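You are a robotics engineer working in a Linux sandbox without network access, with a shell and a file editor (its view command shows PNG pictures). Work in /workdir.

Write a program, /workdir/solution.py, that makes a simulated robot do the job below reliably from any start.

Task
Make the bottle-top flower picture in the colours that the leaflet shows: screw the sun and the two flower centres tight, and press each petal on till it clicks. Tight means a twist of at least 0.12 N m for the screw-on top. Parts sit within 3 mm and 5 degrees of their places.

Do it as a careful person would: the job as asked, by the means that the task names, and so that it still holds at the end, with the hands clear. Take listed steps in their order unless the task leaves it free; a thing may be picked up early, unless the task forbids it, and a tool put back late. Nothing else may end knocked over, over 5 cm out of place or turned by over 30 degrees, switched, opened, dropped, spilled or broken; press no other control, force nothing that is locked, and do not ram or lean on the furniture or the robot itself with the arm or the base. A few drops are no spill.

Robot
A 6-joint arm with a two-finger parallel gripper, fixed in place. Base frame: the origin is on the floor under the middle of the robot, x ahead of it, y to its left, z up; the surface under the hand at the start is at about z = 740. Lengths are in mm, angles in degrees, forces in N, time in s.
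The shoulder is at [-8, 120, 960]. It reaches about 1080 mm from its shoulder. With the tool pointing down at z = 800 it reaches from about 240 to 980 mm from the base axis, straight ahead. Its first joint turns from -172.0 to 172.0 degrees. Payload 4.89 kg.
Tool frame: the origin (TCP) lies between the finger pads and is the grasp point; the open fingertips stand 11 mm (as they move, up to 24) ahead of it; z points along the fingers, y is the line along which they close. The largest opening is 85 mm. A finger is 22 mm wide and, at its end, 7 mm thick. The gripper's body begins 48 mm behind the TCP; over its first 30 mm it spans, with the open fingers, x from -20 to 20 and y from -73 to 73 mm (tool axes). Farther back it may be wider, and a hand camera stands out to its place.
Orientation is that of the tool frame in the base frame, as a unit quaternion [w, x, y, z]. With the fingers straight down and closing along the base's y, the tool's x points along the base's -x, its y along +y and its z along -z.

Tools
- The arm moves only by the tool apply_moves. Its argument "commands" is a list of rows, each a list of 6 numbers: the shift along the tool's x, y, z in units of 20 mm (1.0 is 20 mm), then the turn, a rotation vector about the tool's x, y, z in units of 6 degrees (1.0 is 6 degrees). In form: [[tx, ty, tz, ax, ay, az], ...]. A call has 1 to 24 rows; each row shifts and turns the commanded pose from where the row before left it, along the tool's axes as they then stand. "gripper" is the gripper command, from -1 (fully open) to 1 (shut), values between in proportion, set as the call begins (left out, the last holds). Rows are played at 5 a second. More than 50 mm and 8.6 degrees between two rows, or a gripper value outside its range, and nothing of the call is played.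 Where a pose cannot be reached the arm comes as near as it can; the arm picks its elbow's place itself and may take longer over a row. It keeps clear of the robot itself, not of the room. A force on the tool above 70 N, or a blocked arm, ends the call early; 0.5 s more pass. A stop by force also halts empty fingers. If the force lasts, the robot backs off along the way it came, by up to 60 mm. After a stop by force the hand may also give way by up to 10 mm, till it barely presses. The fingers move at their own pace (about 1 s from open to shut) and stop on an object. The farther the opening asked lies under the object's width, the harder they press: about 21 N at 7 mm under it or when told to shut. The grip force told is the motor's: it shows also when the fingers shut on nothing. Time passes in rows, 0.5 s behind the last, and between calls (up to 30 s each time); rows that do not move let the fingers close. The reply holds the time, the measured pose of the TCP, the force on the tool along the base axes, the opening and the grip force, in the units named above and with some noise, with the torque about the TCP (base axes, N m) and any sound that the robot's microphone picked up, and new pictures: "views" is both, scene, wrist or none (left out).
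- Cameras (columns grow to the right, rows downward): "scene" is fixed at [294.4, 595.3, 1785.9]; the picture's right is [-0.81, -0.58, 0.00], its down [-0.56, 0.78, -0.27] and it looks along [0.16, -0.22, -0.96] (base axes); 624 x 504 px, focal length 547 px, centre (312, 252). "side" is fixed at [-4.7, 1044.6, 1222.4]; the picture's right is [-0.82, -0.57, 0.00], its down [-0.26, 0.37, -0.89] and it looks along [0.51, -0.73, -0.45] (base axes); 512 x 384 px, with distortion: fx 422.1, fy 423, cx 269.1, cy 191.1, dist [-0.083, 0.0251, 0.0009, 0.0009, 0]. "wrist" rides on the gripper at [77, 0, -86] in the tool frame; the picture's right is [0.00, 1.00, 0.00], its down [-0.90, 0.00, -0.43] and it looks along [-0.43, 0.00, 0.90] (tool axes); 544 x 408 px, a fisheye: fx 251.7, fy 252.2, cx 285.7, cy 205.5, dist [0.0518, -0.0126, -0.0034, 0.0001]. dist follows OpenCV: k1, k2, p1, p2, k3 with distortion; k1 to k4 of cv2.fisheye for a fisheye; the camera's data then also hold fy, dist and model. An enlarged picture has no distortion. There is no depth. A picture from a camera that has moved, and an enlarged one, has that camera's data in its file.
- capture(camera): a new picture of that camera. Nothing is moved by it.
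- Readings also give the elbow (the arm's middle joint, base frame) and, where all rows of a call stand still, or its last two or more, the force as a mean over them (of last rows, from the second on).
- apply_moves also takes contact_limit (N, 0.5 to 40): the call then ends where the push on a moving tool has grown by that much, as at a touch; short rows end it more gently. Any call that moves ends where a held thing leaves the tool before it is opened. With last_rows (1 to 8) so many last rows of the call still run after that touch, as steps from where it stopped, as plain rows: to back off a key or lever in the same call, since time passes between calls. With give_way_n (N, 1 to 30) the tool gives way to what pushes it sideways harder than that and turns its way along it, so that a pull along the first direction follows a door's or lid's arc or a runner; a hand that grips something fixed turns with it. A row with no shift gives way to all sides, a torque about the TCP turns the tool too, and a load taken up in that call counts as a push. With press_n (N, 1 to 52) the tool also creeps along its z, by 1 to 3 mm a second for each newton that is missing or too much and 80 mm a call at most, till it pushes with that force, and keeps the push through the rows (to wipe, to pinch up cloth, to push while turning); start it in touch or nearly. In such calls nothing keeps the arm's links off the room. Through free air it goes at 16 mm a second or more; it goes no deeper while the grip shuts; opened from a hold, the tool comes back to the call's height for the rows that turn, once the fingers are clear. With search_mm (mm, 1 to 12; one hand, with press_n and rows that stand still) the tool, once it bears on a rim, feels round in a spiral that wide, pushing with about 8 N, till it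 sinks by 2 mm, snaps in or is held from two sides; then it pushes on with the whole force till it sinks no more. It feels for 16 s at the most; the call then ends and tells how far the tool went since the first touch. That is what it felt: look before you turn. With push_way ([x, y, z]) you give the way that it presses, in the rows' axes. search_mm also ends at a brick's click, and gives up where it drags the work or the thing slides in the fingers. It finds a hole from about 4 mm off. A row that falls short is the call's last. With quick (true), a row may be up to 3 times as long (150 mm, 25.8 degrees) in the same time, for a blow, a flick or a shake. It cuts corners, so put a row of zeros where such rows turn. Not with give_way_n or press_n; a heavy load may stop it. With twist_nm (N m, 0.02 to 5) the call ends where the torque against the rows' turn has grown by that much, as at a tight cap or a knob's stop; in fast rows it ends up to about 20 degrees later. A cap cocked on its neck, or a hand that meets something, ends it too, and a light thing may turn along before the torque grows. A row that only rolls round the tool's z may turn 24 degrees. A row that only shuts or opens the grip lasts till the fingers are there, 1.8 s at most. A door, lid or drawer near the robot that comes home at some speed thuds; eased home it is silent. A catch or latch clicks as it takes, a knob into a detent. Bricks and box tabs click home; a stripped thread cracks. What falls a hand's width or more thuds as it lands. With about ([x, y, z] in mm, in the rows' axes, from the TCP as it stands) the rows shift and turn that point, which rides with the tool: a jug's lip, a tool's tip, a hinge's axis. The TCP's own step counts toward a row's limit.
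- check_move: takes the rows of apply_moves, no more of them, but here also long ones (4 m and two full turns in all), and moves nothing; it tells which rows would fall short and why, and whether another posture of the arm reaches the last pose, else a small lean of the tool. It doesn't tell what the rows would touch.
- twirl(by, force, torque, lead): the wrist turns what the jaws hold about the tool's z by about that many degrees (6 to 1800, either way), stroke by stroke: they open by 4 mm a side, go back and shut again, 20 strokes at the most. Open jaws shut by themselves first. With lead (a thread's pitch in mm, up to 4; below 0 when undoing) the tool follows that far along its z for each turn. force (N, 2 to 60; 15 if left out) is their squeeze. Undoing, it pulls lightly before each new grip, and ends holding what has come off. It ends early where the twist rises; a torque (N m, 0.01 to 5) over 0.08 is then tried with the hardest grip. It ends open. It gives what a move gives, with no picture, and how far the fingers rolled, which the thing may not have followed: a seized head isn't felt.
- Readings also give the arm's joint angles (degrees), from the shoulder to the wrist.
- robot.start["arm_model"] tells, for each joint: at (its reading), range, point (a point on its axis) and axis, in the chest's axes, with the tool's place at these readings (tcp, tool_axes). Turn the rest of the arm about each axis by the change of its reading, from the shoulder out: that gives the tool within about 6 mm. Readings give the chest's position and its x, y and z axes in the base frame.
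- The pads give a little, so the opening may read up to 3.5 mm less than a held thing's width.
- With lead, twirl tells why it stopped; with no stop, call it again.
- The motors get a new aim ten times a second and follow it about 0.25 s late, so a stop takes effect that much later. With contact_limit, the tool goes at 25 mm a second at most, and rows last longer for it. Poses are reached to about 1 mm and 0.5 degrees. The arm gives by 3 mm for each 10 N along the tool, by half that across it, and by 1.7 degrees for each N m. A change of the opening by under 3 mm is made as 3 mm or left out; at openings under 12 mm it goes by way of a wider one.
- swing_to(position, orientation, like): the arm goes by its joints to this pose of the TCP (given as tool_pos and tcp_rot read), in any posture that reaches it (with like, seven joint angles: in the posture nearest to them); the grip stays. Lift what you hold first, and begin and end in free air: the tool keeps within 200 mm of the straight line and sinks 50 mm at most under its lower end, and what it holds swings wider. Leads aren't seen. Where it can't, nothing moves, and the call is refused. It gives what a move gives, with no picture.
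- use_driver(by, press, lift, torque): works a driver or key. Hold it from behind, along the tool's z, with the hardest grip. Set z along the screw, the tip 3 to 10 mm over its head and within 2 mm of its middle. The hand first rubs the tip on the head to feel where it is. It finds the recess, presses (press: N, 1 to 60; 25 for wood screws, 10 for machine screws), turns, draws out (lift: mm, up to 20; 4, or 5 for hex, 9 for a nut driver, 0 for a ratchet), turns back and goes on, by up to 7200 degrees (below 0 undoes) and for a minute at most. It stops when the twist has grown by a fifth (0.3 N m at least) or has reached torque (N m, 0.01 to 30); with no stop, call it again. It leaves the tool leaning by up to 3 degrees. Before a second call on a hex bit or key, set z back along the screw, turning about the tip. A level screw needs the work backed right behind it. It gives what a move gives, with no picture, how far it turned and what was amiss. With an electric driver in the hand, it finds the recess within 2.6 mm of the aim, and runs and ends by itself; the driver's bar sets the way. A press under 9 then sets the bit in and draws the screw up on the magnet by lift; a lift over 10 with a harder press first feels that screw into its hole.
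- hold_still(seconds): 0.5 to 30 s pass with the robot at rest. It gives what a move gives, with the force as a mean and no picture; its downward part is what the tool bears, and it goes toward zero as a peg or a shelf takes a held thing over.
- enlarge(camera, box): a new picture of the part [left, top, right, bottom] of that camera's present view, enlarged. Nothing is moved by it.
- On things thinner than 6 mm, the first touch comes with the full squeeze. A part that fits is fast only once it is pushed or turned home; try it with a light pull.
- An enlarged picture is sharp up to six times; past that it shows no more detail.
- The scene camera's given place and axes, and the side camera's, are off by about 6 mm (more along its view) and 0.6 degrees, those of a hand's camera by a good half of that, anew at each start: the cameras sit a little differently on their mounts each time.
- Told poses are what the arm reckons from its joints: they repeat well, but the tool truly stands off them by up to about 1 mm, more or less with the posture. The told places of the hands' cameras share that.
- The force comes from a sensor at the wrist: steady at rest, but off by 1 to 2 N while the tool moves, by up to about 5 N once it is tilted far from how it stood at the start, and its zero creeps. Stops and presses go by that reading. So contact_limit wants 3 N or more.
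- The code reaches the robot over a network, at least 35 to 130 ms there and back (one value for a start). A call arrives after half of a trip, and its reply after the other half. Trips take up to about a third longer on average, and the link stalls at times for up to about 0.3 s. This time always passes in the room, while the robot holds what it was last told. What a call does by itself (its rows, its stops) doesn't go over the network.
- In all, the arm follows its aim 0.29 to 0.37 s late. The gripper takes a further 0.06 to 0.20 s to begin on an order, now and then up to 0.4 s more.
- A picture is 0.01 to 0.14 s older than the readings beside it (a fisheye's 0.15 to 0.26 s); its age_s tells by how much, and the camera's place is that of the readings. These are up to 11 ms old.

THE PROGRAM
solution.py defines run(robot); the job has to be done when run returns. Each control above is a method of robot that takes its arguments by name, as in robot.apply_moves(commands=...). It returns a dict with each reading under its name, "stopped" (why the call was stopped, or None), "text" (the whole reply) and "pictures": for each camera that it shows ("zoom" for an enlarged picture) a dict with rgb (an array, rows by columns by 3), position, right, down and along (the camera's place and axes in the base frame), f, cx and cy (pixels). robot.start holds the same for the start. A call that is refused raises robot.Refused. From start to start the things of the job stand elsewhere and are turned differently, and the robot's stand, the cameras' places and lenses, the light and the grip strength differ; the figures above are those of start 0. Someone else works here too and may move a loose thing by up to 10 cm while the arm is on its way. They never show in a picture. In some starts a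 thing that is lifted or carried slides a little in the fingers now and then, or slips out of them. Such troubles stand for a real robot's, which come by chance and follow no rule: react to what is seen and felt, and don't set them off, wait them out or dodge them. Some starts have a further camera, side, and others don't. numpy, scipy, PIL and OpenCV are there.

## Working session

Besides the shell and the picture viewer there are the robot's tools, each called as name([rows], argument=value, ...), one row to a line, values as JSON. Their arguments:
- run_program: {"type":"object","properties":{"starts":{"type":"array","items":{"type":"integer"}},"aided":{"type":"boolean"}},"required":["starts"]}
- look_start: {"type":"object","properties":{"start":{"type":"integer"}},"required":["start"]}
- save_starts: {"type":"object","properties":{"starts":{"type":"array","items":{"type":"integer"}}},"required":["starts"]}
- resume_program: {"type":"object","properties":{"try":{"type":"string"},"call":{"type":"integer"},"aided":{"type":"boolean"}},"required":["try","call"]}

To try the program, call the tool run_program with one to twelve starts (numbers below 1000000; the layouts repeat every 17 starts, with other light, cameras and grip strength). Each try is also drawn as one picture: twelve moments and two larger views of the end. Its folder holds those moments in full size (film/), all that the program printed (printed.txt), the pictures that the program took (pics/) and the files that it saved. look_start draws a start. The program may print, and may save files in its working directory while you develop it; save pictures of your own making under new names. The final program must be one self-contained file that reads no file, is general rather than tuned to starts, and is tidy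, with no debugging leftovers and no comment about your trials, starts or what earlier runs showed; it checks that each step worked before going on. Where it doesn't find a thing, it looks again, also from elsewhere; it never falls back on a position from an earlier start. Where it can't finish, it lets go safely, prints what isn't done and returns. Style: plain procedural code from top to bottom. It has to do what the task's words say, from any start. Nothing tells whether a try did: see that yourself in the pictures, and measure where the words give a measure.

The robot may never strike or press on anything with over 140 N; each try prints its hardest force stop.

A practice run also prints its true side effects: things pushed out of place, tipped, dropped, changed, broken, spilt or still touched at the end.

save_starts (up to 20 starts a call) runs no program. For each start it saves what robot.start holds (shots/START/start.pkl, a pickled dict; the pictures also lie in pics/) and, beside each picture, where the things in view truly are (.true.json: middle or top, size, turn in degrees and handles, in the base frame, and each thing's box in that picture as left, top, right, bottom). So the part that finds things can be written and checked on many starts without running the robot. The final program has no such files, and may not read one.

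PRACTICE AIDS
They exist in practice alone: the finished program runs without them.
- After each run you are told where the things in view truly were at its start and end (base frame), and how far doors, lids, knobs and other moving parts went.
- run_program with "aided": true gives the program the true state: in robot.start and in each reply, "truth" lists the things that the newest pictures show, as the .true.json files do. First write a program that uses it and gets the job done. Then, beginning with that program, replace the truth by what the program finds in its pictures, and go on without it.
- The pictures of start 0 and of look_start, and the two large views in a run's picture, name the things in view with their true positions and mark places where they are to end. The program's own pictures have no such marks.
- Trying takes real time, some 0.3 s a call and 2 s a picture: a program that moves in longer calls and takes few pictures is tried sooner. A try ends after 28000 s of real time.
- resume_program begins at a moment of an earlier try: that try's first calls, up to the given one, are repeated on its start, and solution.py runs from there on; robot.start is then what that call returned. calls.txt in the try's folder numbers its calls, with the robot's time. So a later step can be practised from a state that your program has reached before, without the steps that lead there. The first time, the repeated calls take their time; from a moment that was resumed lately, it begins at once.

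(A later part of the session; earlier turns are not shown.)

View /workdir/runs/027_start66/film.png

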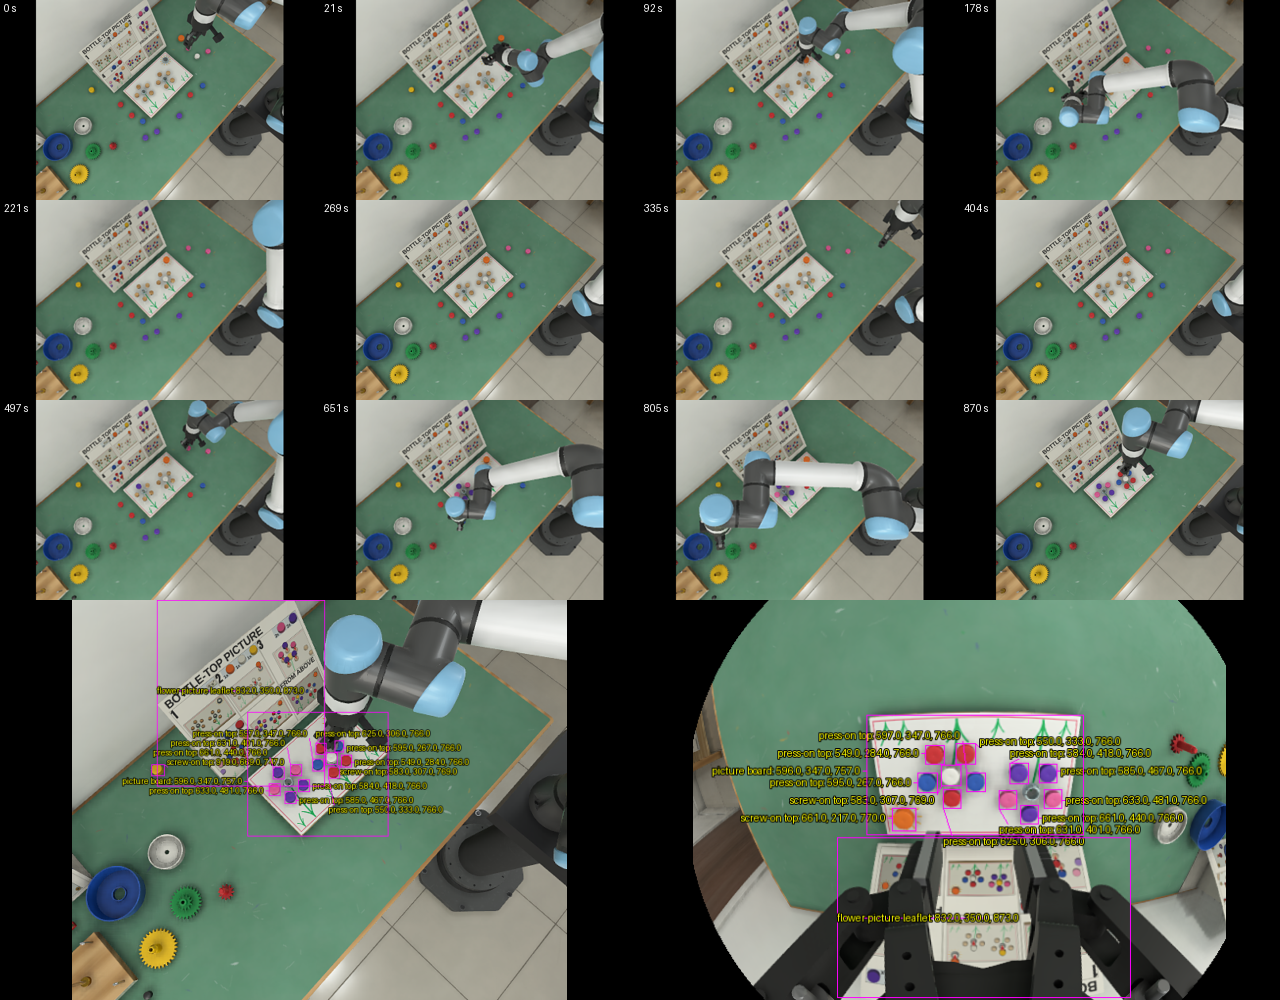

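```bash
cd /workdir && ls && cat src/a_head.py && cat src/d_arm.py
```

```text
ba0.py
bd.sh
build.sh
dat.py
dbg.py
dbg_lie.py
drop_test.py
drops.sh
dumps.py
ev_blob.py
ev_body.py
ev_body2.py
ev_close.py
ev_dip.py
ev_far.py
ev_hollow.py
ev_lie.py
ev_plan.py
ev_seat.py
geo.py
layouts.py
lib0.py
lib1.py
my
off.py
pics
rep.sh
runs
shots
solution.py
src
src_v1
src_v2
src_v3
src_v4
start0
stats.py
story.sh
t1.py
t2.py
t3.py
t4.py
t5.py
t5lib.py
t6.py
t7.py
t8.py
t9.py
vis.py
"""Make the bottle-top flower picture that the leaflet shows.

The program finds the board, calibrates the hand camera on its pegs and reads the colours off
the leaflet. It then screws on the sun and the flower centres and presses on the petals, in the
leaflet's order. Lengths are in mm, angles in degrees, forces in N.
"""
import itertools
from types import SimpleNamespace

import cv2
import numpy as np
from scipy.optimize import least_squares
from scipy.spatial.transform import Rotation

# The kit. The board's frame has its origin in the middle, x towards the sky and y to the left.
TABLE_Z = 740.0
BOARD_Z = TABLE_Z + 20.0
BOARD_HALF = np.array([110.0, 170.0])
SUN = np.array([68.2, -127.0])
FLOWERS = np.array([[20.1, 96.5], [-12.0, -38.7]])
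PETAL_ANGLES = np.arange(5) * 72.0
PETAL_RING = 42.0 * np.c_[np.cos(np.radians(PETAL_ANGLES)), np.sin(np.radians(PETAL_ANGLES))]
PLACES = np.vstack([SUN, FLOWERS[::-1], FLOWERS[0] + PETAL_RING, FLOWERS[1] + PETAL_RING])
NECKS = 3  # the first places are threaded necks, the others are pegs
PLACE_NAMES = (["the sun", "the right flower's centre", "the left flower's centre"]
               + ["a left petal"] * 5 + ["a right petal"] * 5)
LEAD = 3.0  # the threads' pitch
PEG_PROFILE = [(12.3, 0.0), (12.3, 7.3), (10.6, 9.0)]  # (radius, height)
TOP_RADIUS = [19.0] + [15.0] * 12
TOP_HEIGHT = [15.0] * NECKS + [12.0] * 10
SEAT_Z = [BOARD_Z + 2.0] * NECKS + [BOARD_Z] * 10  # lower rim of a top that is home
LEAFLET_HALF_WIDTH, LEAFLET_HEIGHT, LEAFLET_DEPTH, LEAFLET_LEAN = 210.0, 265.0, 193.0, 27.0

# Colours after white balance: hue from, hue to, saturation from, saturation to.
COLOURS = {
    "red": (346, 370, 0.42, 1.0), "orange": (11, 31, 0.63, 1.0), "yellow": (39, 58, 0.5, 1.0),
    "blue": (208, 238, 0.38, 1.0), "purple": (243, 280, 0.36, 1.0), "pink": (312, 345, 0.3, 0.85),
    "white": (0, 360, 0.0, 0.13), "wood": (23, 40, 0.26, 0.63), "table": (125, 168, 0.17, 0.48),
}
TOP_COLOURS = ["orange", "white", "yellow", "pink", "purple", "blue", "red"]
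# Sizes that a patch may have, as shares of an upright top: also for a fallen one, and for tops that touch.
PLAIN, FALLEN, CROWDED = (0.55, 1.4), (0.3, 1.4), (0.3, 3.3)

# The arm. HAND lists balls (x, y, z, radius) in the tool's frame that enclose fingers, body and camera.
SHOULDER = np.array([60.0, 0.0, 960.0])
ARM_REACH, ROLL_LIMIT, BASE_RADIUS = (150.0, 812.0), 166.0, 100.0
WRIST_ASIDE, WRIST_LINK, TOOL_LENGTH = 134.0, 100.0, 242.0
FINGER_LENGTH, FINGER_HALF_WIDTH, FINGER_THICKNESS = 24.0, 11.0, 8.0
FINGER_BALLS = 10
HAND = np.array([(0, side * y, z, r) for side in (1, -1)
                 for y, z, r in ((20, 12, 14), (24, -10, 15), (37, -29, 17), (45, -51, 17), (53, -73, 17))]
                + [(0, 0, -60, 30), (0, 0, -100, 40), (0, 0, -140, 42), (0, 0, -180, 42), (0, 0, -242, 52),
                   (0, 0, -275, 50), (84, 0, -100, 27), (55, 0, -130, 25), (-36, 0, -120, 24)], float)
STILL = [0.0] * 6

# The way of working.
PITCHES = np.arange(-27.0, 61.0, 3.0)  # leans of the tool that keep the hand clear of the table
GRIP_ANGLES = np.array(list(itertools.product(np.arange(-180.0, 180.0, 3.0), PITCHES)))
UPRIGHT = GRIP_ANGLES[GRIP_ANGLES[:, 1] == 0]
TIP_RISE = [7.0] * NECKS + [3.0] * 10  # how far a held top stands out under the fingertips
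PLAY = 4.0  # room between an open finger and its top
EMPTY = 10.0  # fingers that shut closer than this hold nothing
APPROACH = 80.0
VIEW_Z = BOARD_Z + 75.0
ABOVE = np.array([0.0, 0.0, 60.0, 0.0, 0.0])
TIGHT = 0.2  # N m
SURVEY = [(-130, 0), (0, 300), (0, -300), (230, 330), (230, -330), (-200, 330), (-200, -330), (70, 0),
          (50, 520), (50, -520)]  # spots, in the board's frame, over which lost tops are looked for


class Setback(Exception):
    """A step didn't go as planned and has to be begun anew."""


def trace(job, *things):  # DEV
    np.set_printoptions(precision=2, suppress=True, linewidth=220)  # DEV
    if isinstance(things[0], dict):  # DEV
        r = things[0]  # DEV
        if r["stopped"] or r.get("heard"):  # DEV
            print("   .", r["time_s"], r["tool_pos"], r["force"], r["grip_width"], r.get("fingers rolled", ""), r.get("heard", ""), str(r["stopped"]).replace("the force on the tool changed by as much as was asked; the commanded pose now lies on the row's line, as far along as the tool got", "touch")[:200], file=LOG, flush=True)  # DEV
    else:  # DEV
        print("  ", *[np.round(t, 2) if isinstance(t, float) else t for t in things], file=LOG, flush=True)  # DEV
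LOG = open("trace.txt", "w")  # DEV
FAULTS = []  # DEV
def dump(job, kind, pics, what, place, count=itertools.count()):  # DEV
    import pickle  # DEV
    spot = np.array(what if kind == "lie" else what[0])  # DEV
    truth = min([t for t in job.truth or [] if "top" in t["name"]], key=lambda t: np.linalg.norm(np.array(t["centre"]) - spot), default=None)  # DEV
    if truth and kind == "lie": trace(job, "truth", truth["centre"], truth["tilt"])  # DEV
    pickle.dump(dict(kind=kind, pics=[{k: v for k, v in p.items() if k not in ("hsv", "tones")} for p in pics], what=what, place=place, colour=job.colours[place], truth=truth, white=job.white, board=job.board, filled=dict(job.filled)), open(f"dump{next(count):03d}.pkl", "wb"))  # DEV
DROPS = SimpleNamespace(chance=0.0, rng=None, done=set())  # DEV
def drop_now(job, rows, options):  # DEV
    if DROPS.rng is None: DROPS.rng = np.random.default_rng(int(job.robot.start["tool_pos"][0] * 10))  # DEV
    if job.held.place in DROPS.done or DROPS.rng.random() > DROPS.chance * min(len(rows), 12) / 8: return False  # DEV
    DROPS.done.add(job.held.place); k = int(DROPS.rng.integers(0, len(rows)))  # DEV
    if k: note(job, job.robot.apply_moves(commands=rows[:k], **options))  # DEV
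    if job.position[2] < 800: rows = [STILL] * 30  # DEV
    note(job, job.robot.apply_moves(commands=rows[k:k + 2], gripper=jaws(job.width + 5))); take_over(job)  # DEV
    if job.position[2] < 815: play(job, line(job.pose, job.pose + [0, 0, 25, 0, 0]))  # DEV
    set_jaws(job, 0.0); trace(job, "DROP", job.position); return True  # DEV
def fault(name):  # DEV
    if name in FAULTS:  # DEV
        FAULTS.remove(name); trace(None, "FAULT", name); return True  # DEV


# ---------------------------------------------------------------- the arm
# A pose is (x, y, z, yaw, pitch) of the tool. At pitch 0 the fingers point down; they always
# close along a level line.

def rotation_of(poses):
    return Rotation.from_euler("ZY", np.asarray(poses)[..., 3:] + [0.0, 180.0], degrees=True).as_matrix()


def backed_off(poses, distance):
    """The poses drawn back along the fingers."""
    return np.concatenate([poses[..., :3] - distance * rotation_of(poses)[..., 2], poses[..., 3:]], -1)


def base_angle(poses):
    out = (backed_off(poses, TOOL_LENGTH)[..., :3] - SHOULDER).T
    return bearing(out) - np.degrees(np.arcsin(np.minimum(WRIST_ASIDE / np.hypot(out[0], out[1]), 1.0)))


def unwound(pose):
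    """The pose with its yaw counted the way that the last joint can turn."""
    pose = np.array(pose, float)
    pose[3] = base_angle(pose) + wrap(pose[3] - base_angle(pose))
    return pose


def clearance(job, poses):
    """Room that hand and wrist have at each pose; far below zero where the arm can't take it."""
    axes = rotation_of(poses)
    left = at_height(heading(base_angle(poses) + 90.0).T, 0.0)
    link = np.cross(axes[..., 2], left)
    link /= np.linalg.norm(link, axis=1, keepdims=True)
    roll = bearing([-(link * axes[..., 0]).sum(1), (link * axes[..., 1]).sum(1)])
    joint = backed_off(poses, TOOL_LENGTH)[:, :3] - WRIST_LINK * link
    forearm = joint - WRIST_ASIDE * left
    reach = np.linalg.norm(forearm - SHOULDER, axis=1)
    wrist = np.stack([joint, (joint + forearm) / 2, forearm - 20 * left, 0.88 * forearm + 0.12 * SHOULDER], 1)
    hand = poses[:, None, :3] + np.einsum("nij,kj->nki", axes, HAND[:, :3])
    points, radii = np.concatenate([hand, wrist], 1), np.r_[HAND[:, 3], [55.0] * 4]
    height = points[..., 2] - TABLE_Z
    room = [(height - radii - 16.0)[:, FINGER_BALLS:],
            np.linalg.norm(hand[..., :2] - SHOULDER[:2], axis=2) - HAND[:, 3] - BASE_RADIUS]
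    if job.board is not None:
        beside = (np.abs(to_frame(job.board, points[..., :2])) - BOARD_HALF).max(2)
        room.append((np.maximum(beside, height - 37.0) - radii)[:, FINGER_BALLS:])
    if job.leaflet is not None:
        ahead, aside = to_frame(job.leaflet, points[..., :2]).transpose(2, 0, 1)
        rise, recede = heading(LEAFLET_LEAN)
        gaps = np.array([np.maximum(height * recede - ahead * rise, height - LEAFLET_HEIGHT),
                         np.abs(aside) - LEAFLET_HALF_WIDTH])
        room.append(np.hypot(*np.maximum(gaps, 0.0)) + np.minimum(gaps.max(0), 0.0) - radii)
        room.append(LEAFLET_DEPTH + 40.0 - ahead - radii)
    yaws, pitches = wrap(poses[:, 3] - base_angle(poses)), poses[:, 4]
    folded = (reach < ARM_REACH[0] + 1.6 * np.abs(pitches)) | ((pitches > 47.0) & (np.abs(yaws - 100.0) < 18.0))
    possible = ~folded & (reach < ARM_REACH[1]) & (np.abs(roll) < ROLL_LIMIT)
    return np.where(possible, np.concatenate(room, 1).min(1), -1000.0)


def failures_near(job, poses):
    """How often the present step has had a setback near each pose."""
    return sum((np.linalg.norm(poses[:, :3] - failed[:3], axis=1) < 90.0)
               & (np.abs(wrap(poses[:, 3:] - failed[3:])).max(1) < 15.0) for failed in job.failed)


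def line(start, goal, step=40.0):
    """Poses along the straight way to a goal, one for each row."""
    count = max(np.linalg.norm(goal[:3] - start[:3]) / step, np.abs(goal[3:] - start[3:]).sum() / 7.5, 1.0)
    return np.linspace(start, goal, int(np.ceil(count)) + 1)[1:]


def ways_out(job, pose):
    """The pose, and poses that lie higher, nearer the robot or upright, where there is more room."""
    inward = [-heading(bearing(pose[:2] - SHOULDER[:2]))]
    if job.leaflet is not None:
        inward.append(-heading(job.leaflet[2]))
    shifts = [(0, 0, up) for up in (0, 80, 230)]
    shifts += [(*(far * way), up) for way in inward for far in (70, 150, 260) for up in (0, 80)]
    if job.board is not None:
        shifts.append((*(from_frame(job.board, (-60.0, 0.0)) - pose[:2]), 40))
    return [unwound(pose + [*shift, 0, 0]) for shift in shifts] + [unwound(pose + [0, 0, 80, 0, -pose[4]])]


def find_route(job, start, goal):
    """The shortest of some simple ways between two poses that keeps clear of everything."""
    needed = min(15.0, clearance(job, np.array([start, goal])).min() - 1.5)
    routes = [[start, a, b, goal] for a in ways_out(job, start) for b in ways_out(job, goal)]
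    routes.sort(key=lambda stops: np.linalg.norm(np.diff(stops, axis=0)[:, :3], axis=1).sum())
    for stops in routes:
        legs = [(a, b) for a, b in zip(stops, stops[1:]) if np.abs(a - b).max() > 1e-6] or [(start, goal)]
        if clearance(job, np.vstack([line(a, b, 12.0) for a, b in legs])).min() >= max(needed, -100.0):
            return np.vstack([line(a, b) for a, b in legs])
    raise Setback("no clear way for the arm")


def rate_grips(job, foot, place, obstacles, angles):
    """Poses at some yaws and pitches that hold a top standing on the point foot, and marks for their room."""
    poses = np.c_[np.zeros((len(angles), 3)), angles]
    axes, lean = rotation_of(poses), np.abs(angles[:, 1])
    edge = axes[..., 0] * np.sign(axes[:, 2, :1])
    tips = foot + edge * [1, 1, 0] * np.minimum(lean / 5.0, 9.0)[:, None]
    tips[:, 2] += np.where(lean > 0, 2.0 + FINGER_HALF_WIDTH * edge[:, 2], TIP_RISE[place])
    poses[:, :3] = tips - FINGER_LENGTH * axes[..., 2]
    room = np.min([clearance(job, backed_off(poses, far)) for far in (0.0, 30.0, APPROACH)], axis=0)
    gap = np.full(len(poses), 99.0)
    if len(obstacles):
        along = np.abs(heading(angles[:, 0]).T @ (obstacles - foot[:2]).T)
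        across = np.abs(heading(angles[:, 0] + 90.0).T @ (obstacles - foot[:2]).T) - TOP_RADIUS[place]
        gap = np.max([along - FINGER_HALF_WIDTH - 12.0 * np.tan(np.radians(lean))[:, None],
                      across - PLAY - FINGER_THICKNESS, -across], axis=0).min(1)
    marks = (np.minimum(room, 25.0) + 3.0 * np.minimum(room, 8.0)
             + 4.0 * np.minimum(gap, 6.0) + 4.0 * np.minimum(gap, 0.0)
             - 0.5 * lean - 15.0 * (lean > 0) - 0.02 * np.abs(wrap(angles[:, 0] - job.pose[3]))
             - 0.04 * np.abs(wrap(angles[:, 0] - base_angle(poses))) - 20.0 * failures_near(job, poses))
    if room.max() < -15.0:
        raise Setback("the top is out of reach")
    return poses, np.where(room < -15.0, -np.inf, marks)


def plan_grip(job, foot, place, obstacles, angles=GRIP_ANGLES):
    """The best pose for holding an upright top."""
    poses, marks = rate_grips(job, foot, place, obstacles, angles)
    return unwound(poses[marks.argmax()])


def plan_righting(job, middle, axis, place, obstacles, floor):
    """The best pose for gripping a top that lies anyhow, and the pitch that then brings it most upright."""
    yaws, pitches = GRIP_ANGLES.T
    tilts = bearing([np.full(len(yaws), axis[2]), axis[:2] @ heading(yaws)])
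    rests = np.clip(pitches - tilts, PITCHES[0], PITCHES[-1])
    left = np.abs(tilts + rests - pitches)
    askew = np.abs(axis[:2] @ heading(yaws + 90.0))
    liking = 45.0 * (left < 35.0) + 45.0 * (left < 97.0) - 0.3 * left - 150.0 * askew
    foot = np.array([*middle[:2], max(floor, middle[2] - TOP_HEIGHT[place] / 2 - 4.0)])
    choices = []
    for shift in (0.0, 6.0, -6.0):
        poses, marks = rate_grips(job, foot + shift * axis * [1, 1, 0], place, obstacles, GRIP_ANGLES)
        best = np.argmax(marks + liking)
        choices.append((marks[best] + liking[best] - abs(shift), unwound(poses[best]), rests[best]))
    return max(choices, key=lambda choice: choice[0])[1:]


def viewpoints(job, spot):
    """Poses with room from which the hand camera sees a spot, and the directions from the spot to the camera."""
    poses = backed_off(np.array([[*spot, yaw, pitch] for yaw in range(0, 360, 15) for pitch in PITCHES[1::4]]), 105.0)
    poses = poses[clearance(job, poses) > 8.0]
    if not len(poses):
        raise Setback("the top is out of reach")
    sights = poses[:, :3] + rotation_of(poses) @ job.lens["position"] - spot
    return poses, sights / np.linalg.norm(sights, axis=1, keepdims=True)


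# ---------------------------------------------------------------- moving and looking

def note(job, reply):
    """Take in a reply's readings."""
    w, x, y, z = reply["tcp_rot"]
    job.position, job.rotation = np.array(reply["tool_pos"]), Rotation.from_quat([x, y, z, w]).as_matrix()
    job.width = reply["grip_width"]
    job.snapped |= "snap" in str(reply.get("heard"))
    trace(job, reply)  # DEV


def measured_pose(job):
    yaw = bearing(job.rotation[:, 1]) - 90.0
    pitch = bearing([-job.rotation[2, 2], -job.rotation[:2, 2] @ heading(yaw)])
    return unwound([*job.position, yaw, pitch])


def take_over(job):
    """Count the next rows from where the tool stands."""
    job.aim, job.pose = (job.position, job.rotation), measured_pose(job)


def play(job, path, **options):
    """Move through some poses. Returns whether a touch, asked for by contact_limit, ended the move."""
    rows, (position, rotation) = [], job.aim
    for pose, axes in zip(path, rotation_of(path)):
        spin = Rotation.from_matrix(rotation.T @ axes).as_rotvec(degrees=True)
        rows.append([*((pose[:3] - position) @ rotation / 20.0).tolist(), *(spin / 6.0).tolist()])
        position, rotation = pose[:3], axes
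    rows.append(STILL)
    for first in range(0, len(rows), 24):
        if job.held and drop_now(job, rows[first:first + 24], options): raise Setback("the held thing left the tool")  # DEV
        reply = job.robot.apply_moves(commands=rows[first:first + 24], **options)
        note(job, reply)
        take_over(job)
        stopped = reply["stopped"] or ""
        if job.held and (job.width < EMPTY or "left the tool" in stopped):
            raise Setback("the top has slipped out of the fingers")
        if "contact_limit" in options and "force" in stopped:
            return True
        if stopped:
            break
    if stopped or np.linalg.norm(job.position - position) > 5.0:
        job.failed.append(path[-1])
        raise Setback(stopped or "the arm fell short")
    # The readings scatter round the commanded pose, so they correct it a little at a time.
    spin = Rotation.from_matrix(rotation.T @ job.rotation).as_rotvec(degrees=True)
    job.aim, job.pose = (position + 0.3 * (job.position - position), rotation @ turn(0.3 * spin)), path[-1]
    return False


def jaws(opening):
    return float(np.clip(1.0 - 2.0 * opening / 85.0, -1.0, 1.0))


def set_jaws(job, opening):
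    note(job, job.robot.apply_moves(commands=[STILL], gripper=jaws(opening)))


def travel(job, goal, **options):
    """Go to a pose through free air."""
    play(job, find_route(job, job.pose, unwound(goal)), **options)


def feel_to(job, goal, limit=4.0):
    """Go straight to a pose, slowly. Returns whether the tool met something on the way."""
    return play(job, line(job.pose, goal, 5.0), contact_limit=limit)


def withdraw(job, distance):
    """Draw the tool back along the fingers."""
    play(job, line(job.pose, backed_off(job.pose, distance), 20.0))


def wide_view(job):
    return remount(develop(job.robot.capture(camera="wrist")["pictures"]["wrist"], job.white), job.mount)


def scene_view(job):
    return develop(job.robot.capture(camera="scene")["pictures"]["scene"])


def close_up(job, points):
    """An enlarged picture of the hand camera that takes in some points."""
    pixels = project(job.lens, (points - job.position) @ job.rotation)
    size = np.array(job.lens["rgb"].shape[1::-1])
    half = np.clip(np.ptp(pixels, axis=0).max() / 2, 45.0, size.min() / 2 - 1)
    middle = np.clip((pixels.min(0) + pixels.max(0)) / 2, half, size - half)
    reply = job.robot.enlarge(camera="wrist", box=np.r_[middle - half, middle + half].astype(int).tolist())
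    job.truth = reply.get("truth")  # DEV
    return remount(develop(reply["pictures"]["zoom"], job.white), job.mount)


def disc(middle, radius, z):
    return at_height(middle + radius * RING, z)


def lookout(job, spot, yaw, height=1060.0):
    """A pose high up from which the hand camera sees a spot of the table, leaning out if need be."""
    for pitch in (0.0, -10.0, -20.0, -30.0):
        back = (height - TABLE_Z) * np.tan(np.radians(-pitch))
        pose = unwound([*(spot - back * heading(yaw)), height, yaw, pitch])
        if (clearance(job, pose[None]) - 100.0 * failures_near(job, pose[None]))[0] > 15.0:
            return pose
    return None
```

```bash
cd /workdir && cat src/e_job.py
```

```text
# ---------------------------------------------------------------- getting to know the table

def find_board(job):
    """Find the board with the fixed camera, or else by looking round with the hand camera."""
    spots = [SHOULDER[:2] + far * heading(angle) for far in (520.0, 720.0) for angle in (0, 35, 70, -35, -70)]
    for spot in [None] + spots:
        pose = None if spot is None else lookout(job, spot, bearing(spot - SHOULDER[:2]), 1100.0)
        if pose is not None:
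            travel(job, pose)
        frame, count = max((match_board(view(job), job.filled) for view in (scene_view, wide_view)),
                           key=lambda match: match[1])
        if count >= 7:
            job.board = frame
            return
    raise Setback("the board is nowhere to be seen")


def overview(job):
    """Look down on the board and its surroundings. Returns the picture."""
    pose = lookout(job, from_frame(job.board, (-70.0, 0.0)), job.board[2])
    if pose is not None:
        travel(job, pose)
    pic = wide_view(job)
    frame, count = match_board(pic, job.filled, job.board)
    if count < 7:
        find_board(job)
        raise Setback("the board isn't where it was")
    job.board = frame
    spot_tops(job, pic)
    return pic


def flower_view(job, flower, yaw):
    """The pose from which a flower is seen beside what the fingers hold."""
    return np.array([*(from_frame(job.board, FLOWERS[flower]) + 45.0 * heading(yaw)), VIEW_Z, yaw, 0.0])


def calibrate(job):
    """Measure how the hand camera truly sits, from pictures of the pegs."""
    travel(job, [*from_frame(job.board, (20.0, 28.0)), 920.0, job.board[2], 0.0], gripper=jaws(85.0))
    pic = close_up(job, disc(from_frame(job.board, FLOWERS.mean(0)), 135.0, BOARD_Z))
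    frame, count = match_board(pic, job.filled, job.board)
    if count < 7:
        raise Setback("the board isn't where it was")
    job.board, job.white = frame, board_white(pic, frame)
    pics = [develop(pic, job.white)]
    for flower, yaw in ((0, 70.0), (1, -70.0), (1, 0.0)):
        travel(job, flower_view(job, flower, job.board[2] + yaw))
        pics.append(close_up(job, disc(from_frame(job.board, FLOWERS[flower]), 68.0, BOARD_Z)))
    fit, shares = fit_outlines(
        lambda x: [s for pic in pics for s in board_solids(remount(pic, x[3:]), x[:3], job.filled)],
        [*frame, 0, 0, 0, 0, 0, 0], np.array([20, 20, 5, 3, 3, 6, 0.4, 0.4, 0.4]), (8.0, 5.0, 2.5, 1.0, 1.0))
    fitting = (shares.reshape(len(pics), -1) > 0.55).sum(1)
    trace(job, "calibrate", fit, fitting)  # DEV
    if fitting.min() < 4:
        raise Setback("the pictures of the pegs don't agree")
    job.board, job.mount = fit[:3], fit[3:]


def find_leaflet(job):
    """Find where the leaflet stands, and note the loose tops that are in view."""
    for shift in ((70.0, 0.0), (110.0, 120.0), (110.0, -120.0), (-30.0, 0.0)):
        pose = lookout(job, from_frame(job.board, shift), job.board[2])
        if pose is None:
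            continue
        travel(job, pose, gripper=jaws(0.0))
        pic = wide_view(job)
        spot_tops(job, pic)
        job.leaflet = locate_leaflet(pic, job.board)
        trace(job, "leaflet", job.leaflet)  # DEV
        if job.leaflet is not None:
            return
    raise Setback("the leaflet is nowhere to be seen")


def read_colours(job):
    """Read the finished picture on the leaflet."""
    for up, left in ((60.0, -130.0), (60.0, 0.0), (60.0, 130.0), (180.0, -100.0), (180.0, 100.0)):
        travel(job, [*from_frame(job.leaflet, (-95.0, left)), 825.0 + up, job.leaflet[2], -48.0], gripper=jaws(85.0))
        pic = close_up(job, on_leaflet(job.leaflet, np.array([up, left]) + 105.0 * RING))
        job.colours = read_leaflet(pic, job.leaflet)
        if job.colours:
            print("The leaflet shows:", ", ".join(job.colours))
            return
    raise Setback("the leaflet can't be read")


def prepare(job):
    if job.board is None:
        find_board(job)
    overview(job)
    if not job.mount.any():
        calibrate(job)
    find_leaflet(job)
    read_colours(job)


# ---------------------------------------------------------------- finding and taking tops

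def on_board(job, spot, margin=0.0):
    return (np.abs(to_frame(job.board, spot)) < BOARD_HALF + margin).all(-1)


def bare_share(pic, spots):
    """The share of each row of spots at which a picture shows bare table."""
    return has_colour(colour_at(pic, project(pic, at_height(spots, TABLE_Z))), "table", 0.1).mean(-1)


def loose_tops(job, pic, colour, place, sizes=PLAIN):
    """Feet of the things in a picture that look like loose tops of a colour."""
    profile = top_profile(place)
    feet = [np.array([*spot, TABLE_Z]) for spot in find_blobs(pic, colour, profile, TABLE_Z, sizes)
            if not on_board(job, spot, -5.0) and bare_share(pic, spot + 30.0 * RING) > 0.2]
    fixed = from_frame(job.board, PLACES[list(job.filled)])
    feet += [np.array([*spot, BOARD_Z]) for spot in find_blobs(pic, colour, profile, BOARD_Z, sizes)
             if on_board(job, spot) and (np.linalg.norm(fixed - spot, axis=1) > 14.0).all()]
    return [foot for foot in feet if np.linalg.norm(pic["position"] - foot) < 2.6 * (pic["position"] - foot)[2]]


def forget(job, colour, spot):
    job.loose = [(c, foot) for c, foot in job.loose if c != colour or np.linalg.norm(foot[:2] - spot[:2]) > 28.0]


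def remember(job, colour, foot):
    forget(job, colour, foot)
    job.loose.append((colour, foot))


def known_tops(job, colour):
    """Feet of the loose tops of a colour that have been noted and haven't failed a closer look."""
    return [foot for c, foot in job.loose if c == colour
            and all(c != other or np.linalg.norm(foot - spot) > 15.0 for other, spot in job.refused)]


def spot_tops(job, pic, board_too=True):
    """Note the loose tops in a picture."""
    for colour in TOP_COLOURS:
        for place in (0, NECKS):
            for foot in loose_tops(job, pic, colour, place):
                if board_too or foot[2] == TABLE_Z:
                    remember(job, colour, foot)


def spot_fallen(job, place):
    """Look closely for a top that has fallen on the board or beside it, where its colour may not stand out."""
    colour = job.colours[place]
    for view in (wide_view, overview):
        for foot in loose_tops(job, view(job), colour, place, FALLEN):
            remember(job, colour, foot)
    if len(known_tops(job, colour)) >= job.colours.count(colour) - list(job.filled.values()).count(colour):
        return
    pic = close_up(job, disc(job.board[:2], 215.0, BOARD_Z))
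    spots = from_frame(job.board, list(itertools.product(range(-130, 131, 2), range(-190, 191, 2))))
    for c, spot in job.refused:
        if c == colour:
            spots = spots[np.linalg.norm(spots - spot[:2], axis=1) > 16.0]
    rims = [project(pic, at_height(spots[:, None] + (TOP_RADIUS[place] + side) * NORMALS[::2], BOARD_Z + 14.0))
            for side in (-3.0, 2.0)]
    score = edge_score(pic, *rims, colour)
    # A fitted top of the same colour is looked at last: the fallen one may lie on it.
    alike = from_frame(job.board, PLACES[[p for p, c in job.filled.items() if c == colour]])
    best = np.argmax(score - 0.35 * (np.linalg.norm(spots[:, None] - alike, axis=2) < 16.0).any(1))
    trace(job, "fallen", colour, spots[best], score[best])  # DEV
    if score[best] > 0.4:
        remember(job, colour, np.array([*spots[best], BOARD_Z]))


def search_top(job, place):
    """Roughly where a top for a place lies. Looks again, from ever more sides, while none is known."""
    colour = job.colours[place]
    for sizes, look in itertools.product((FALLEN, CROWDED), ["here", "board", *SURVEY, "scene"]):
        if known_tops(job, colour):
            break
        if look == "here":
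            spot_tops(job, wide_view(job))
        elif look == "board":
            spot_fallen(job, place)
        elif look == "scene":
            spot_tops(job, scene_view(job), board_too=False)
        else:
            spot = from_frame(job.board, look)
            pose = lookout(job, spot, bearing(spot - SHOULDER[:2]))
            if pose is not None:
                travel(job, pose, gripper=jaws(85.0))
                for foot in loose_tops(job, wide_view(job), colour, place, sizes):
                    remember(job, colour, foot)
    if not known_tops(job, colour):
        job.refused = []
        raise Setback(f"no loose {colour} top is to be seen")
    return min(known_tops(job, colour), key=lambda foot: np.linalg.norm(foot[:2] - job.board[:2]))


def measure_top(pic, foot, colour, place, reaches, least):
    """The foot of a top, from its outline; None if less than that share of it fits a top lying flat."""
    fit, shares = fit_outlines(lambda x: [(pic, solid(top_profile(place), [*x, foot[2]]), colour)],
                               foot[:2], 20.0, reaches)
    trace(None, "top", colour, fit, fit - foot[:2], shares)  # DEV
    return np.array([*fit, foot[2]]) if shares[0] > least else None


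def board_obstacles(job, spot):
    """Points on the rims of the pegs, necks and fitted tops round a spot of the board."""
    return np.vstack([middle + (TOP_RADIUS[p] if p in job.filled or p < NECKS else PEG_PROFILE[0][0]) * NORMALS
                      for p, middle in enumerate(from_frame(job.board, PLACES))
                      if np.linalg.norm(middle - spot[:2]) > 4.0])


def table_obstacles(pics, lie, place):
    """Points round a top where no picture shows bare table."""
    spots = lie[:2] + np.vstack([r * RING for r in np.arange(TOP_RADIUS[place] + 1, TOP_RADIUS[place] + 26, 2.0)])
    seen, bare = np.zeros((2, len(spots)), bool)
    for pic in pics:
        pixels = project(pic, at_height(spots, TABLE_Z))
        own = project(pic, lie[:3] + 1.15 * (lying_top(place, lie) - lie[:3]))
        seen |= ((pixels @ NORMALS.T) > (own @ NORMALS.T).max(0)).any(1) & inside(pic, pixels)
        bare |= sample(cv2.medianBlur(has_colour(pic["hsv"], "table", 0.08).astype(np.uint8), 13), pixels) > 0
    return spots[seen & ~bare]


def open_round(job, place):
    set_jaws(job, 2 * (TOP_RADIUS[place] + PLAY))
    job.held = None


def shut_on(job, place, middle, pitch, square=False):
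    """Shut the fingers on a top. It is upright when the tool has that pitch."""
    set_jaws(job, 0.0)
    if abs(job.width - 2 * TOP_RADIUS[place]) > 3.5:
        set_jaws(job, max(job.width, 2 * TOP_RADIUS[place]) + 2 * PLAY)
        raise Setback(f"the fingers missed the {job.colours[place]} top")
    job.held = SimpleNamespace(place=place, middle=(middle - job.position) @ job.rotation, pitch=pitch, square=square)


def take_upright(job, place, pic, foot):
    """Pick up a top that stands on the table."""
    colour, half = job.colours[place], np.array([0.0, 0.0, TOP_HEIGHT[place] / 2])
    grip = plan_grip(job, foot, place, table_obstacles([pic], np.r_[foot + half, 0.0, 0.0], place))
    trace(job, "grip", grip, clearance(job, grip[None]))  # DEV
    travel(job, backed_off(grip, APPROACH))
    if feel_to(job, backed_off(grip, 24.0)):
        raise Setback("something is in the fingers' way")
    near = measure_top(close_up(job, disc(foot[:2], 32.0, foot[2] + 6.0)), foot, colour, place, (3.0, 1.5, 1.0), 0.5)
    if near is None:
        raise Setback(f"the {colour} top has been moved")
    grip[:3] += near - foot + job.pose[:3] - job.position
    if feel_to(job, grip) and np.linalg.norm(job.position - grip[:3]) > 2.5:
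        raise Setback("something is in the fingers' way")
    shut_on(job, place, near + half, grip[4], square=grip[4] == 0)
    withdraw(job, APPROACH)


def measure_lie(job, place, foot):
    """Look at a top from several sides. Returns its middle, the axis towards its face, and what lies round it."""
    poses, sights = viewpoints(job, foot + [0.0, 0.0, 10.0])
    marks = -0.008 * np.abs(poses[:, 4]) - 0.0005 * np.abs(wrap(poses[:, 3] - job.pose[3])) - failures_near(job, poses)
    apart, pics = np.ones(len(poses)), []
    for _ in range(3):
        best = np.argmax(marks + apart)
        travel(job, poses[best], gripper=jaws(60.0))
        pics.append(close_up(job, disc(foot[:2], 55.0, foot[2] + 10.0)))
        apart = np.minimum(apart, np.linalg.norm(sights - sights[best], axis=1))
    lie = fit_lie(pics, foot, job.colours[place], place)
    dump(job, "lie", pics, foot, place)  # DEV
    fitted = [[*from_frame(job.board, PLACES[p]), SEAT_Z[p] + TOP_HEIGHT[p] / 2] for p in job.filled]
    if lie is None or any(np.linalg.norm(lie[:3] - middle) < 6.0 for middle in fitted):
        raise Setback(f"no loose {job.colours[place]} top lies where one seemed to be")
    middle, axis = lie[:3], turn([*lie[3:], 0.0])[:, 2]
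    poses, sights = viewpoints(job, middle)
    best = np.argmax(np.minimum(np.abs(sights @ axis), 0.85) - 0.003 * np.abs(poses[:, 4])
                     - 0.0002 * np.abs(wrap(poses[:, 3] - job.pose[3])) - failures_near(job, poses))
    travel(job, poses[best])
    axis *= np.sign(sights[best] @ axis)
    pic = close_up(job, disc(middle[:2], 40.0, middle[2]))
    dump(job, "end", [pic], (middle, axis), place)  # DEV
    if looks_hollow(pic, middle, axis, job.colours[place], place):
        axis = -axis
    obstacles = board_obstacles(job, middle) if on_board(job, middle[:2]) else table_obstacles(pics, lie, place)
    return middle, axis, obstacles


def lift_off(job, place):
    """Lift the held top a little, and unscrew it if its thread has caught. Returns whether it came."""
    if not feel_to(job, job.pose + [0.0, 0.0, 12.0, 0.0, 0.0], 3.0):
        return True
    if place < NECKS and max(abs(job.held.pitch), abs(job.pose[4])) < 5.0:
        note(job, job.robot.twirl(by=-900, force=15, lead=-LEAD))
        take_over(job)
        return True
    open_round(job, place)
    withdraw(job, 50.0)
    return False


def take_fallen(job, place, foot):
    """Pick up a top that lies on the board, aslant, on its side or upside down."""
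    middle, axis, obstacles = measure_lie(job, place, foot)
    job.refused.pop()
    floor = BOARD_Z if on_board(job, middle[:2]) else TABLE_Z
    remember(job, job.colours[place], np.array([*middle[:2], floor]))
    grip, pitch = plan_righting(job, middle, axis, place, obstacles, floor)
    trace(job, "righting", middle, axis, grip, pitch)  # DEV
    travel(job, backed_off(grip, APPROACH), gripper=jaws(2 * (TOP_RADIUS[place] + PLAY)))
    grip[:3] += job.pose[:3] - job.position
    if feel_to(job, grip, 3.0):
        withdraw(job, 0.5)
    shut_on(job, place, middle, pitch)
    if not lift_off(job, place):
        raise Setback("the fallen top is stuck")
    forget(job, job.colours[place], middle)
    withdraw(job, 60.0)


def take_top(job, place):
    """Pick up a top for a place."""
    colour = job.colours[place]
    rough = search_top(job, place)
    forget(job, colour, rough)
    job.refused.append((colour, rough))
    if rough[2] == BOARD_Z:
        take_fallen(job, place, rough)
        return
    travel(job, backed_off(plan_grip(job, rough, place, []), APPROACH), gripper=jaws(2 * (TOP_RADIUS[place] + PLAY)))
    pic = close_up(job, disc(rough[:2], 62.0, TABLE_Z))
    feet = loose_tops(job, pic, colour, place, CROWDED)
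    if not feet:
        raise Setback(f"no {colour} top lies where one seemed to be")
    nearest, up = min(feet, key=lambda foot: np.linalg.norm(foot - rough)), np.array([0.0, 0.0, 1.0])
    foot = measure_top(pic, nearest, colour, place, (5.0, 2.5, 1.0), 0.75)
    if foot is None or foot[2] == BOARD_Z or looks_hollow(pic, foot + up * TOP_HEIGHT[place] / 2, up, colour, place):
        take_fallen(job, place, nearest)
        return
    job.refused.pop()
    job.loose.append((colour, rough))
    forget(job, colour, foot)
    take_upright(job, place, pic, foot)


def free_spots(job):
    """Bare spots of the table near the board where the hand can work upright, and the picture that shows them."""
    grid = from_frame(job.board, list(itertools.product(range(-260, 61, 20), range(-300, 301, 20))))
    grid = grid[~on_board(job, grid, 45.0)]
    poses = np.c_[grid, np.full(len(grid), TABLE_Z + 27.0), bearing((grid - SHOULDER[:2]).T), np.zeros(len(grid))]
    grid = grid[(clearance(job, poses) > 25.0) & (np.linalg.norm(grid - SHOULDER[:2], axis=1) < 820.0)]
    for view in (wide_view, scene_view, overview):
        pic = view(job)
        spots = grid[bare_share(pic, grid[:, None] + np.vstack([r * NORMALS for r in range(5, 61, 8)])) > 0.98]
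        if len(spots):
            return spots, pic
    raise Setback("no bare spot on the table")


def put_down(job):
    """Set the held top down on a bare spot of the table, as upright as can be, to take it afresh."""
    held, (spots, pic) = job.held, free_spots(job)
    poses = np.array([[*spot, TABLE_Z, yaw, held.pitch] for spot in spots for yaw in range(0, 360, 15)])
    feet = poses[:, :3].copy()
    poses[:, :3] += [0.0, 0.0, TOP_HEIGHT[held.place] / 2] - rotation_of(poses) @ held.middle
    room = sum(np.minimum(clearance(job, near), 20.0)
               for near in (poses, poses + ABOVE / 3, poses + ABOVE, backed_off(poses, APPROACH)))
    body = np.array(list(itertools.product([0], range(-50, 51, 25), range(-180, -39, 20))))
    under = poses[:, None, :2] + body @ rotation_of(poses)[:, :2].transpose(0, 2, 1)
    best = np.argmax(room + 60.0 * bare_share(pic, under) - 40.0 * failures_near(job, poses)
                     - 0.02 * np.linalg.norm(poses[:, :2] - job.position[:2], axis=1)
                     - 0.03 * np.abs(wrap(poses[:, 3] - job.pose[3])))
    trace(job, "put down", poses[best], room[best])  # DEV
    travel(job, poses[best] + ABOVE)
    feel_to(job, job.pose - 1.1 * ABOVE, 3.0)
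    open_round(job, held.place)
    remember(job, job.colours[held.place], feet[best])
    withdraw(job, APPROACH)


# ---------------------------------------------------------------- fitting tops

def refit_board(job, pic):
    """Bring the board's frame up to date from a close picture of a flower. Returns whether that worked."""
    for start in (job.board, None):
        if start is None:
            start, count = match_board(pic, job.filled, job.board)
            if count < 4 or board_shift(start, job.board) > 25.0:
                return False
        fit, shares = fit_outlines(lambda x: board_solids(pic, x, job.filled), start, np.array([10.0, 10.0, 1.0]),
                                   (4.0, 2.0, 1.0))
        trace(job, "board", fit - job.board, np.round(shares, 1))  # DEV
        if np.sum(shares > 0.55) >= 4:
            job.board = fit
            return True
    return False


def measure_hold(job, pic):
    """Where the held top's foot is in the tool's frame; None if it has slid in the fingers."""
    place, middle, colour = job.held.place, job.held.middle, job.colours[job.held.place]
    axes, depth = job.rotation @ np.diag([1.0, -1.0, -1.0]), middle[2] + TOP_HEIGHT[place] / 2
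    fit, shares = fit_outlines(
        lambda x: [(pic, solid(top_profile(place), job.position + job.rotation @ [*x, depth], axes), colour)],
        [middle[0], 0.0], np.array([3.0, 0.5]), (2.5, 1.2, 0.8))
    trace(job, "hold", middle, fit, shares)  # DEV
    return np.array([*fit, depth]) if shares[0] > 0.5 and abs(fit[0] - middle[0]) < 1.6 else None


def seat_top(job, place):
    """Lower the held top onto its peg or neck. Returns the height of its lower rim there."""
    foot = np.array([*from_frame(job.board, PLACES[place]), SEAT_Z[place]])
    yaw = plan_grip(job, foot, place, board_obstacles(job, foot), UPRIGHT)[3]
    flower = np.linalg.norm(FLOWERS - PLACES[place], axis=1).argmin()
    travel(job, flower_view(job, flower, yaw))
    pic = close_up(job, np.vstack([disc(from_frame(job.board, FLOWERS[flower]), 64.0, BOARD_Z),
                                   disc(job.position[:2], 26.0, job.position[2] - 12.0)]))
    hold = measure_hold(job, pic)
    if hold is None:
        raise Setback("the top has slid in the fingers")
    if not refit_board(job, pic):
        overview(job)
        raise Setback("the board has been moved")
    pose = np.array([0.0, 0.0, 0.0, job.pose[3], 0.0])
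    pose[:3] = [*from_frame(job.board, PLACES[place]), BOARD_Z + 24.0] - rotation_of(pose) @ hold
    travel(job, pose)
    pose[:2] += from_frame(job.board, PLACES[place]) - (job.position + job.rotation @ hold)[:2]
    pose[2] -= 27.0
    feel_to(job, pose, 4.0)
    rim = (job.position + job.rotation @ hold)[2]
    trace(job, "rim", rim, (job.position + job.rotation @ hold)[:2] - from_frame(job.board, PLACES[place]))  # DEV
    if rim > BOARD_Z + (10.0 if place < NECKS else 3.5):
        note(job, job.robot.apply_moves(commands=[STILL] * 2, press_n=8, search_mm=3))
        trace(job, "search", job.position)  # DEV
        note(job, job.robot.apply_moves(commands=[STILL] * 3, press_n=1))
        take_over(job)
        rim = (job.position + job.rotation @ hold)[2]
        trace(job, "rim again", rim, (job.position + job.rotation @ hold)[:2] - from_frame(job.board, PLACES[place]))  # DEV
    return rim


def touch_top(job, place):
    """Let go of a seated top and rest the shut fingertips on it. Returns the height of its face."""
    spot = from_frame(job.board, PLACES[place])
    open_round(job, place)
    withdraw(job, BOARD_Z + 52.0 - job.position[2])
    set_jaws(job, 0.0)
    feel_to(job, np.array([*spot, BOARD_Z + 30.0, job.pose[3], 0.0]))
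    return job.position[2] - FINGER_LENGTH


def take_back(job, place, face):
    """Take a top off its place again. Returns whether it came off under a light pull."""
    foot = face - TOP_HEIGHT[place]
    open_round(job, place)
    feel_to(job, np.array([*job.pose[:2], foot + TIP_RISE[place] + FINGER_LENGTH, *job.pose[3:]]))
    shut_on(job, place, np.array([*job.position[:2], (foot + face) / 2]), 0.0)
    return lift_off(job, place)


def screw_on(job, place):
    """Screw the held top onto its neck till it is tight."""
    rim = seat_top(job, place)
    if not BOARD_Z + 3.5 < rim < BOARD_Z + 10.0:
        raise Setback("the top didn't go onto its neck")
    note(job, job.robot.apply_moves(commands=[STILL] * 3, press_n=3))
    for _ in range(2):
        reply = job.robot.twirl(by=900, force=15, torque=TIGHT, lead=LEAD)
        note(job, reply)
        take_over(job)
        tight = "torque" in str(reply["stopped"])
        if tight:
            break
    face = touch_top(job, place)
    trace(job, "face", face)  # DEV
    withdraw(job, 40.0)
    if fault("screw"): tight = False  # DEV
    if not tight or face > SEAT_Z[place] + TOP_HEIGHT[place] + 2.2:
        take_back(job, place, face)
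        raise Setback("the top didn't screw down")


def press_on(job, place):
    """Put the held petal on its peg and press it till it clicks."""
    job.snapped = False
    if seat_top(job, place) > BOARD_Z + 4.0:
        raise Setback("the petal didn't go onto its peg")
    face = touch_top(job, place)
    trace(job, "face", face)  # DEV
    weak = fault("weak")  # DEV
    for force in (22, 32, 42, 52):
        if weak: break  # DEV
        note(job, job.robot.apply_moves(commands=[STILL] * 6, press_n=force))
        if job.snapped:
            break
    note(job, job.robot.apply_moves(commands=[STILL] * 5, press_n=1))
    take_over(job)
    withdraw(job, 40.0)
    if fault("deaf"): job.snapped = False  # DEV
    if not job.snapped and take_back(job, place, face):
        raise Setback("the petal didn't click")


def fill_place(job, place):
    for _ in range(6):
        take_top(job, place)
        if job.held.square:
            break
        put_down(job)
    else:
        raise Setback("the top won't stand upright")
    (screw_on if place < NECKS else press_on)(job, place)
    job.filled[place] = job.colours[place]


def check_picture(job):
    """Step back from the board, and strike off the places that don't show their colour."""
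    overview(job)
    pic = close_up(job, disc(from_frame(job.board, FLOWERS.mean(0)), 190.0, BOARD_Z))
    for place, colour in list(job.filled.items()):
        face = disc(from_frame(job.board, PLACES[place]), 6.0, SEAT_Z[place] + TOP_HEIGHT[place])
        trace(job, "check", place, has_colour(colour_at(pic, project(pic, face)), colour).mean())  # DEV
        if has_colour(colour_at(pic, project(pic, face)), colour).mean() < 0.3:
            del job.filled[place]


# ---------------------------------------------------------------- the job

def recover(job):
    """After a setback: get the hand into free air, and empty."""
    lost = None
    if job.held:
        set_jaws(job, 0.0)
        if job.width < EMPTY:
            lost, job.held = job.held, None
    if job.position[2] < VIEW_Z - 10.0:
        withdraw(job, min(APPROACH, VIEW_Z - job.position[2]))
    if lost:
        spot_fallen(job, lost.place)
    if job.held:
        put_down(job)


def let_go(job):
    """The last resort for a top that is still held: lower it where it is, till it rests, and open."""
    if job.held:
        feel_to(job, np.array([*job.pose[:2], TABLE_Z + 10.0, *job.pose[3:]]), 3.0)
        open_round(job, job.held.place)
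        withdraw(job, APPROACH)


def persist(job, step, tries, *arguments):
    """Do a step, and begin it anew after each setback. Returns whether it got done."""
    job.failed = []
    for _ in range(tries):
        try:
            if job.troubled:
                recover(job)
            job.troubled = False
            step(job, *arguments)
            return True
        except (Setback, job.robot.Refused) as trouble:
            job.troubled = True
            job.failed.append(job.pose)
            print("Setback:", trouble)
            trace(job, "SETBACK", trouble, job.pose)  # DEV
    return False


def run(robot):
    job = SimpleNamespace(robot=robot, board=None, leaflet=None, colours=None, white=None, mount=np.zeros(6),
                          filled={}, loose=[], refused=[], failed=[], held=None, snapped=False, troubled=False)
    note(job, robot.start)
    take_over(job)
    lens = develop(robot.start["pictures"]["wrist"])
    job.lens = dict(lens, position=(lens["position"] - job.position) @ job.rotation,
                    axes=job.rotation.T @ lens["axes"])
    if not persist(job, prepare, 4):
        print("Not done: no top is fitted.")
        return
    for _ in range(2):
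        for place in range(len(PLACES)):
            if place not in job.filled:
                trace(job, "== place", place)  # DEV
                persist(job, fill_place, 10, place)
        persist(job, check_picture, 4)
        if len(job.filled) == len(PLACES):
            print("Done: all tops are fitted.")
            return
    job.troubled = False
    persist(job, let_go, 2)
    for place, colour in enumerate(job.colours):
        if place not in job.filled:
            print(f"Not done: the {colour} top of {PLACE_NAMES[place]}.")
```

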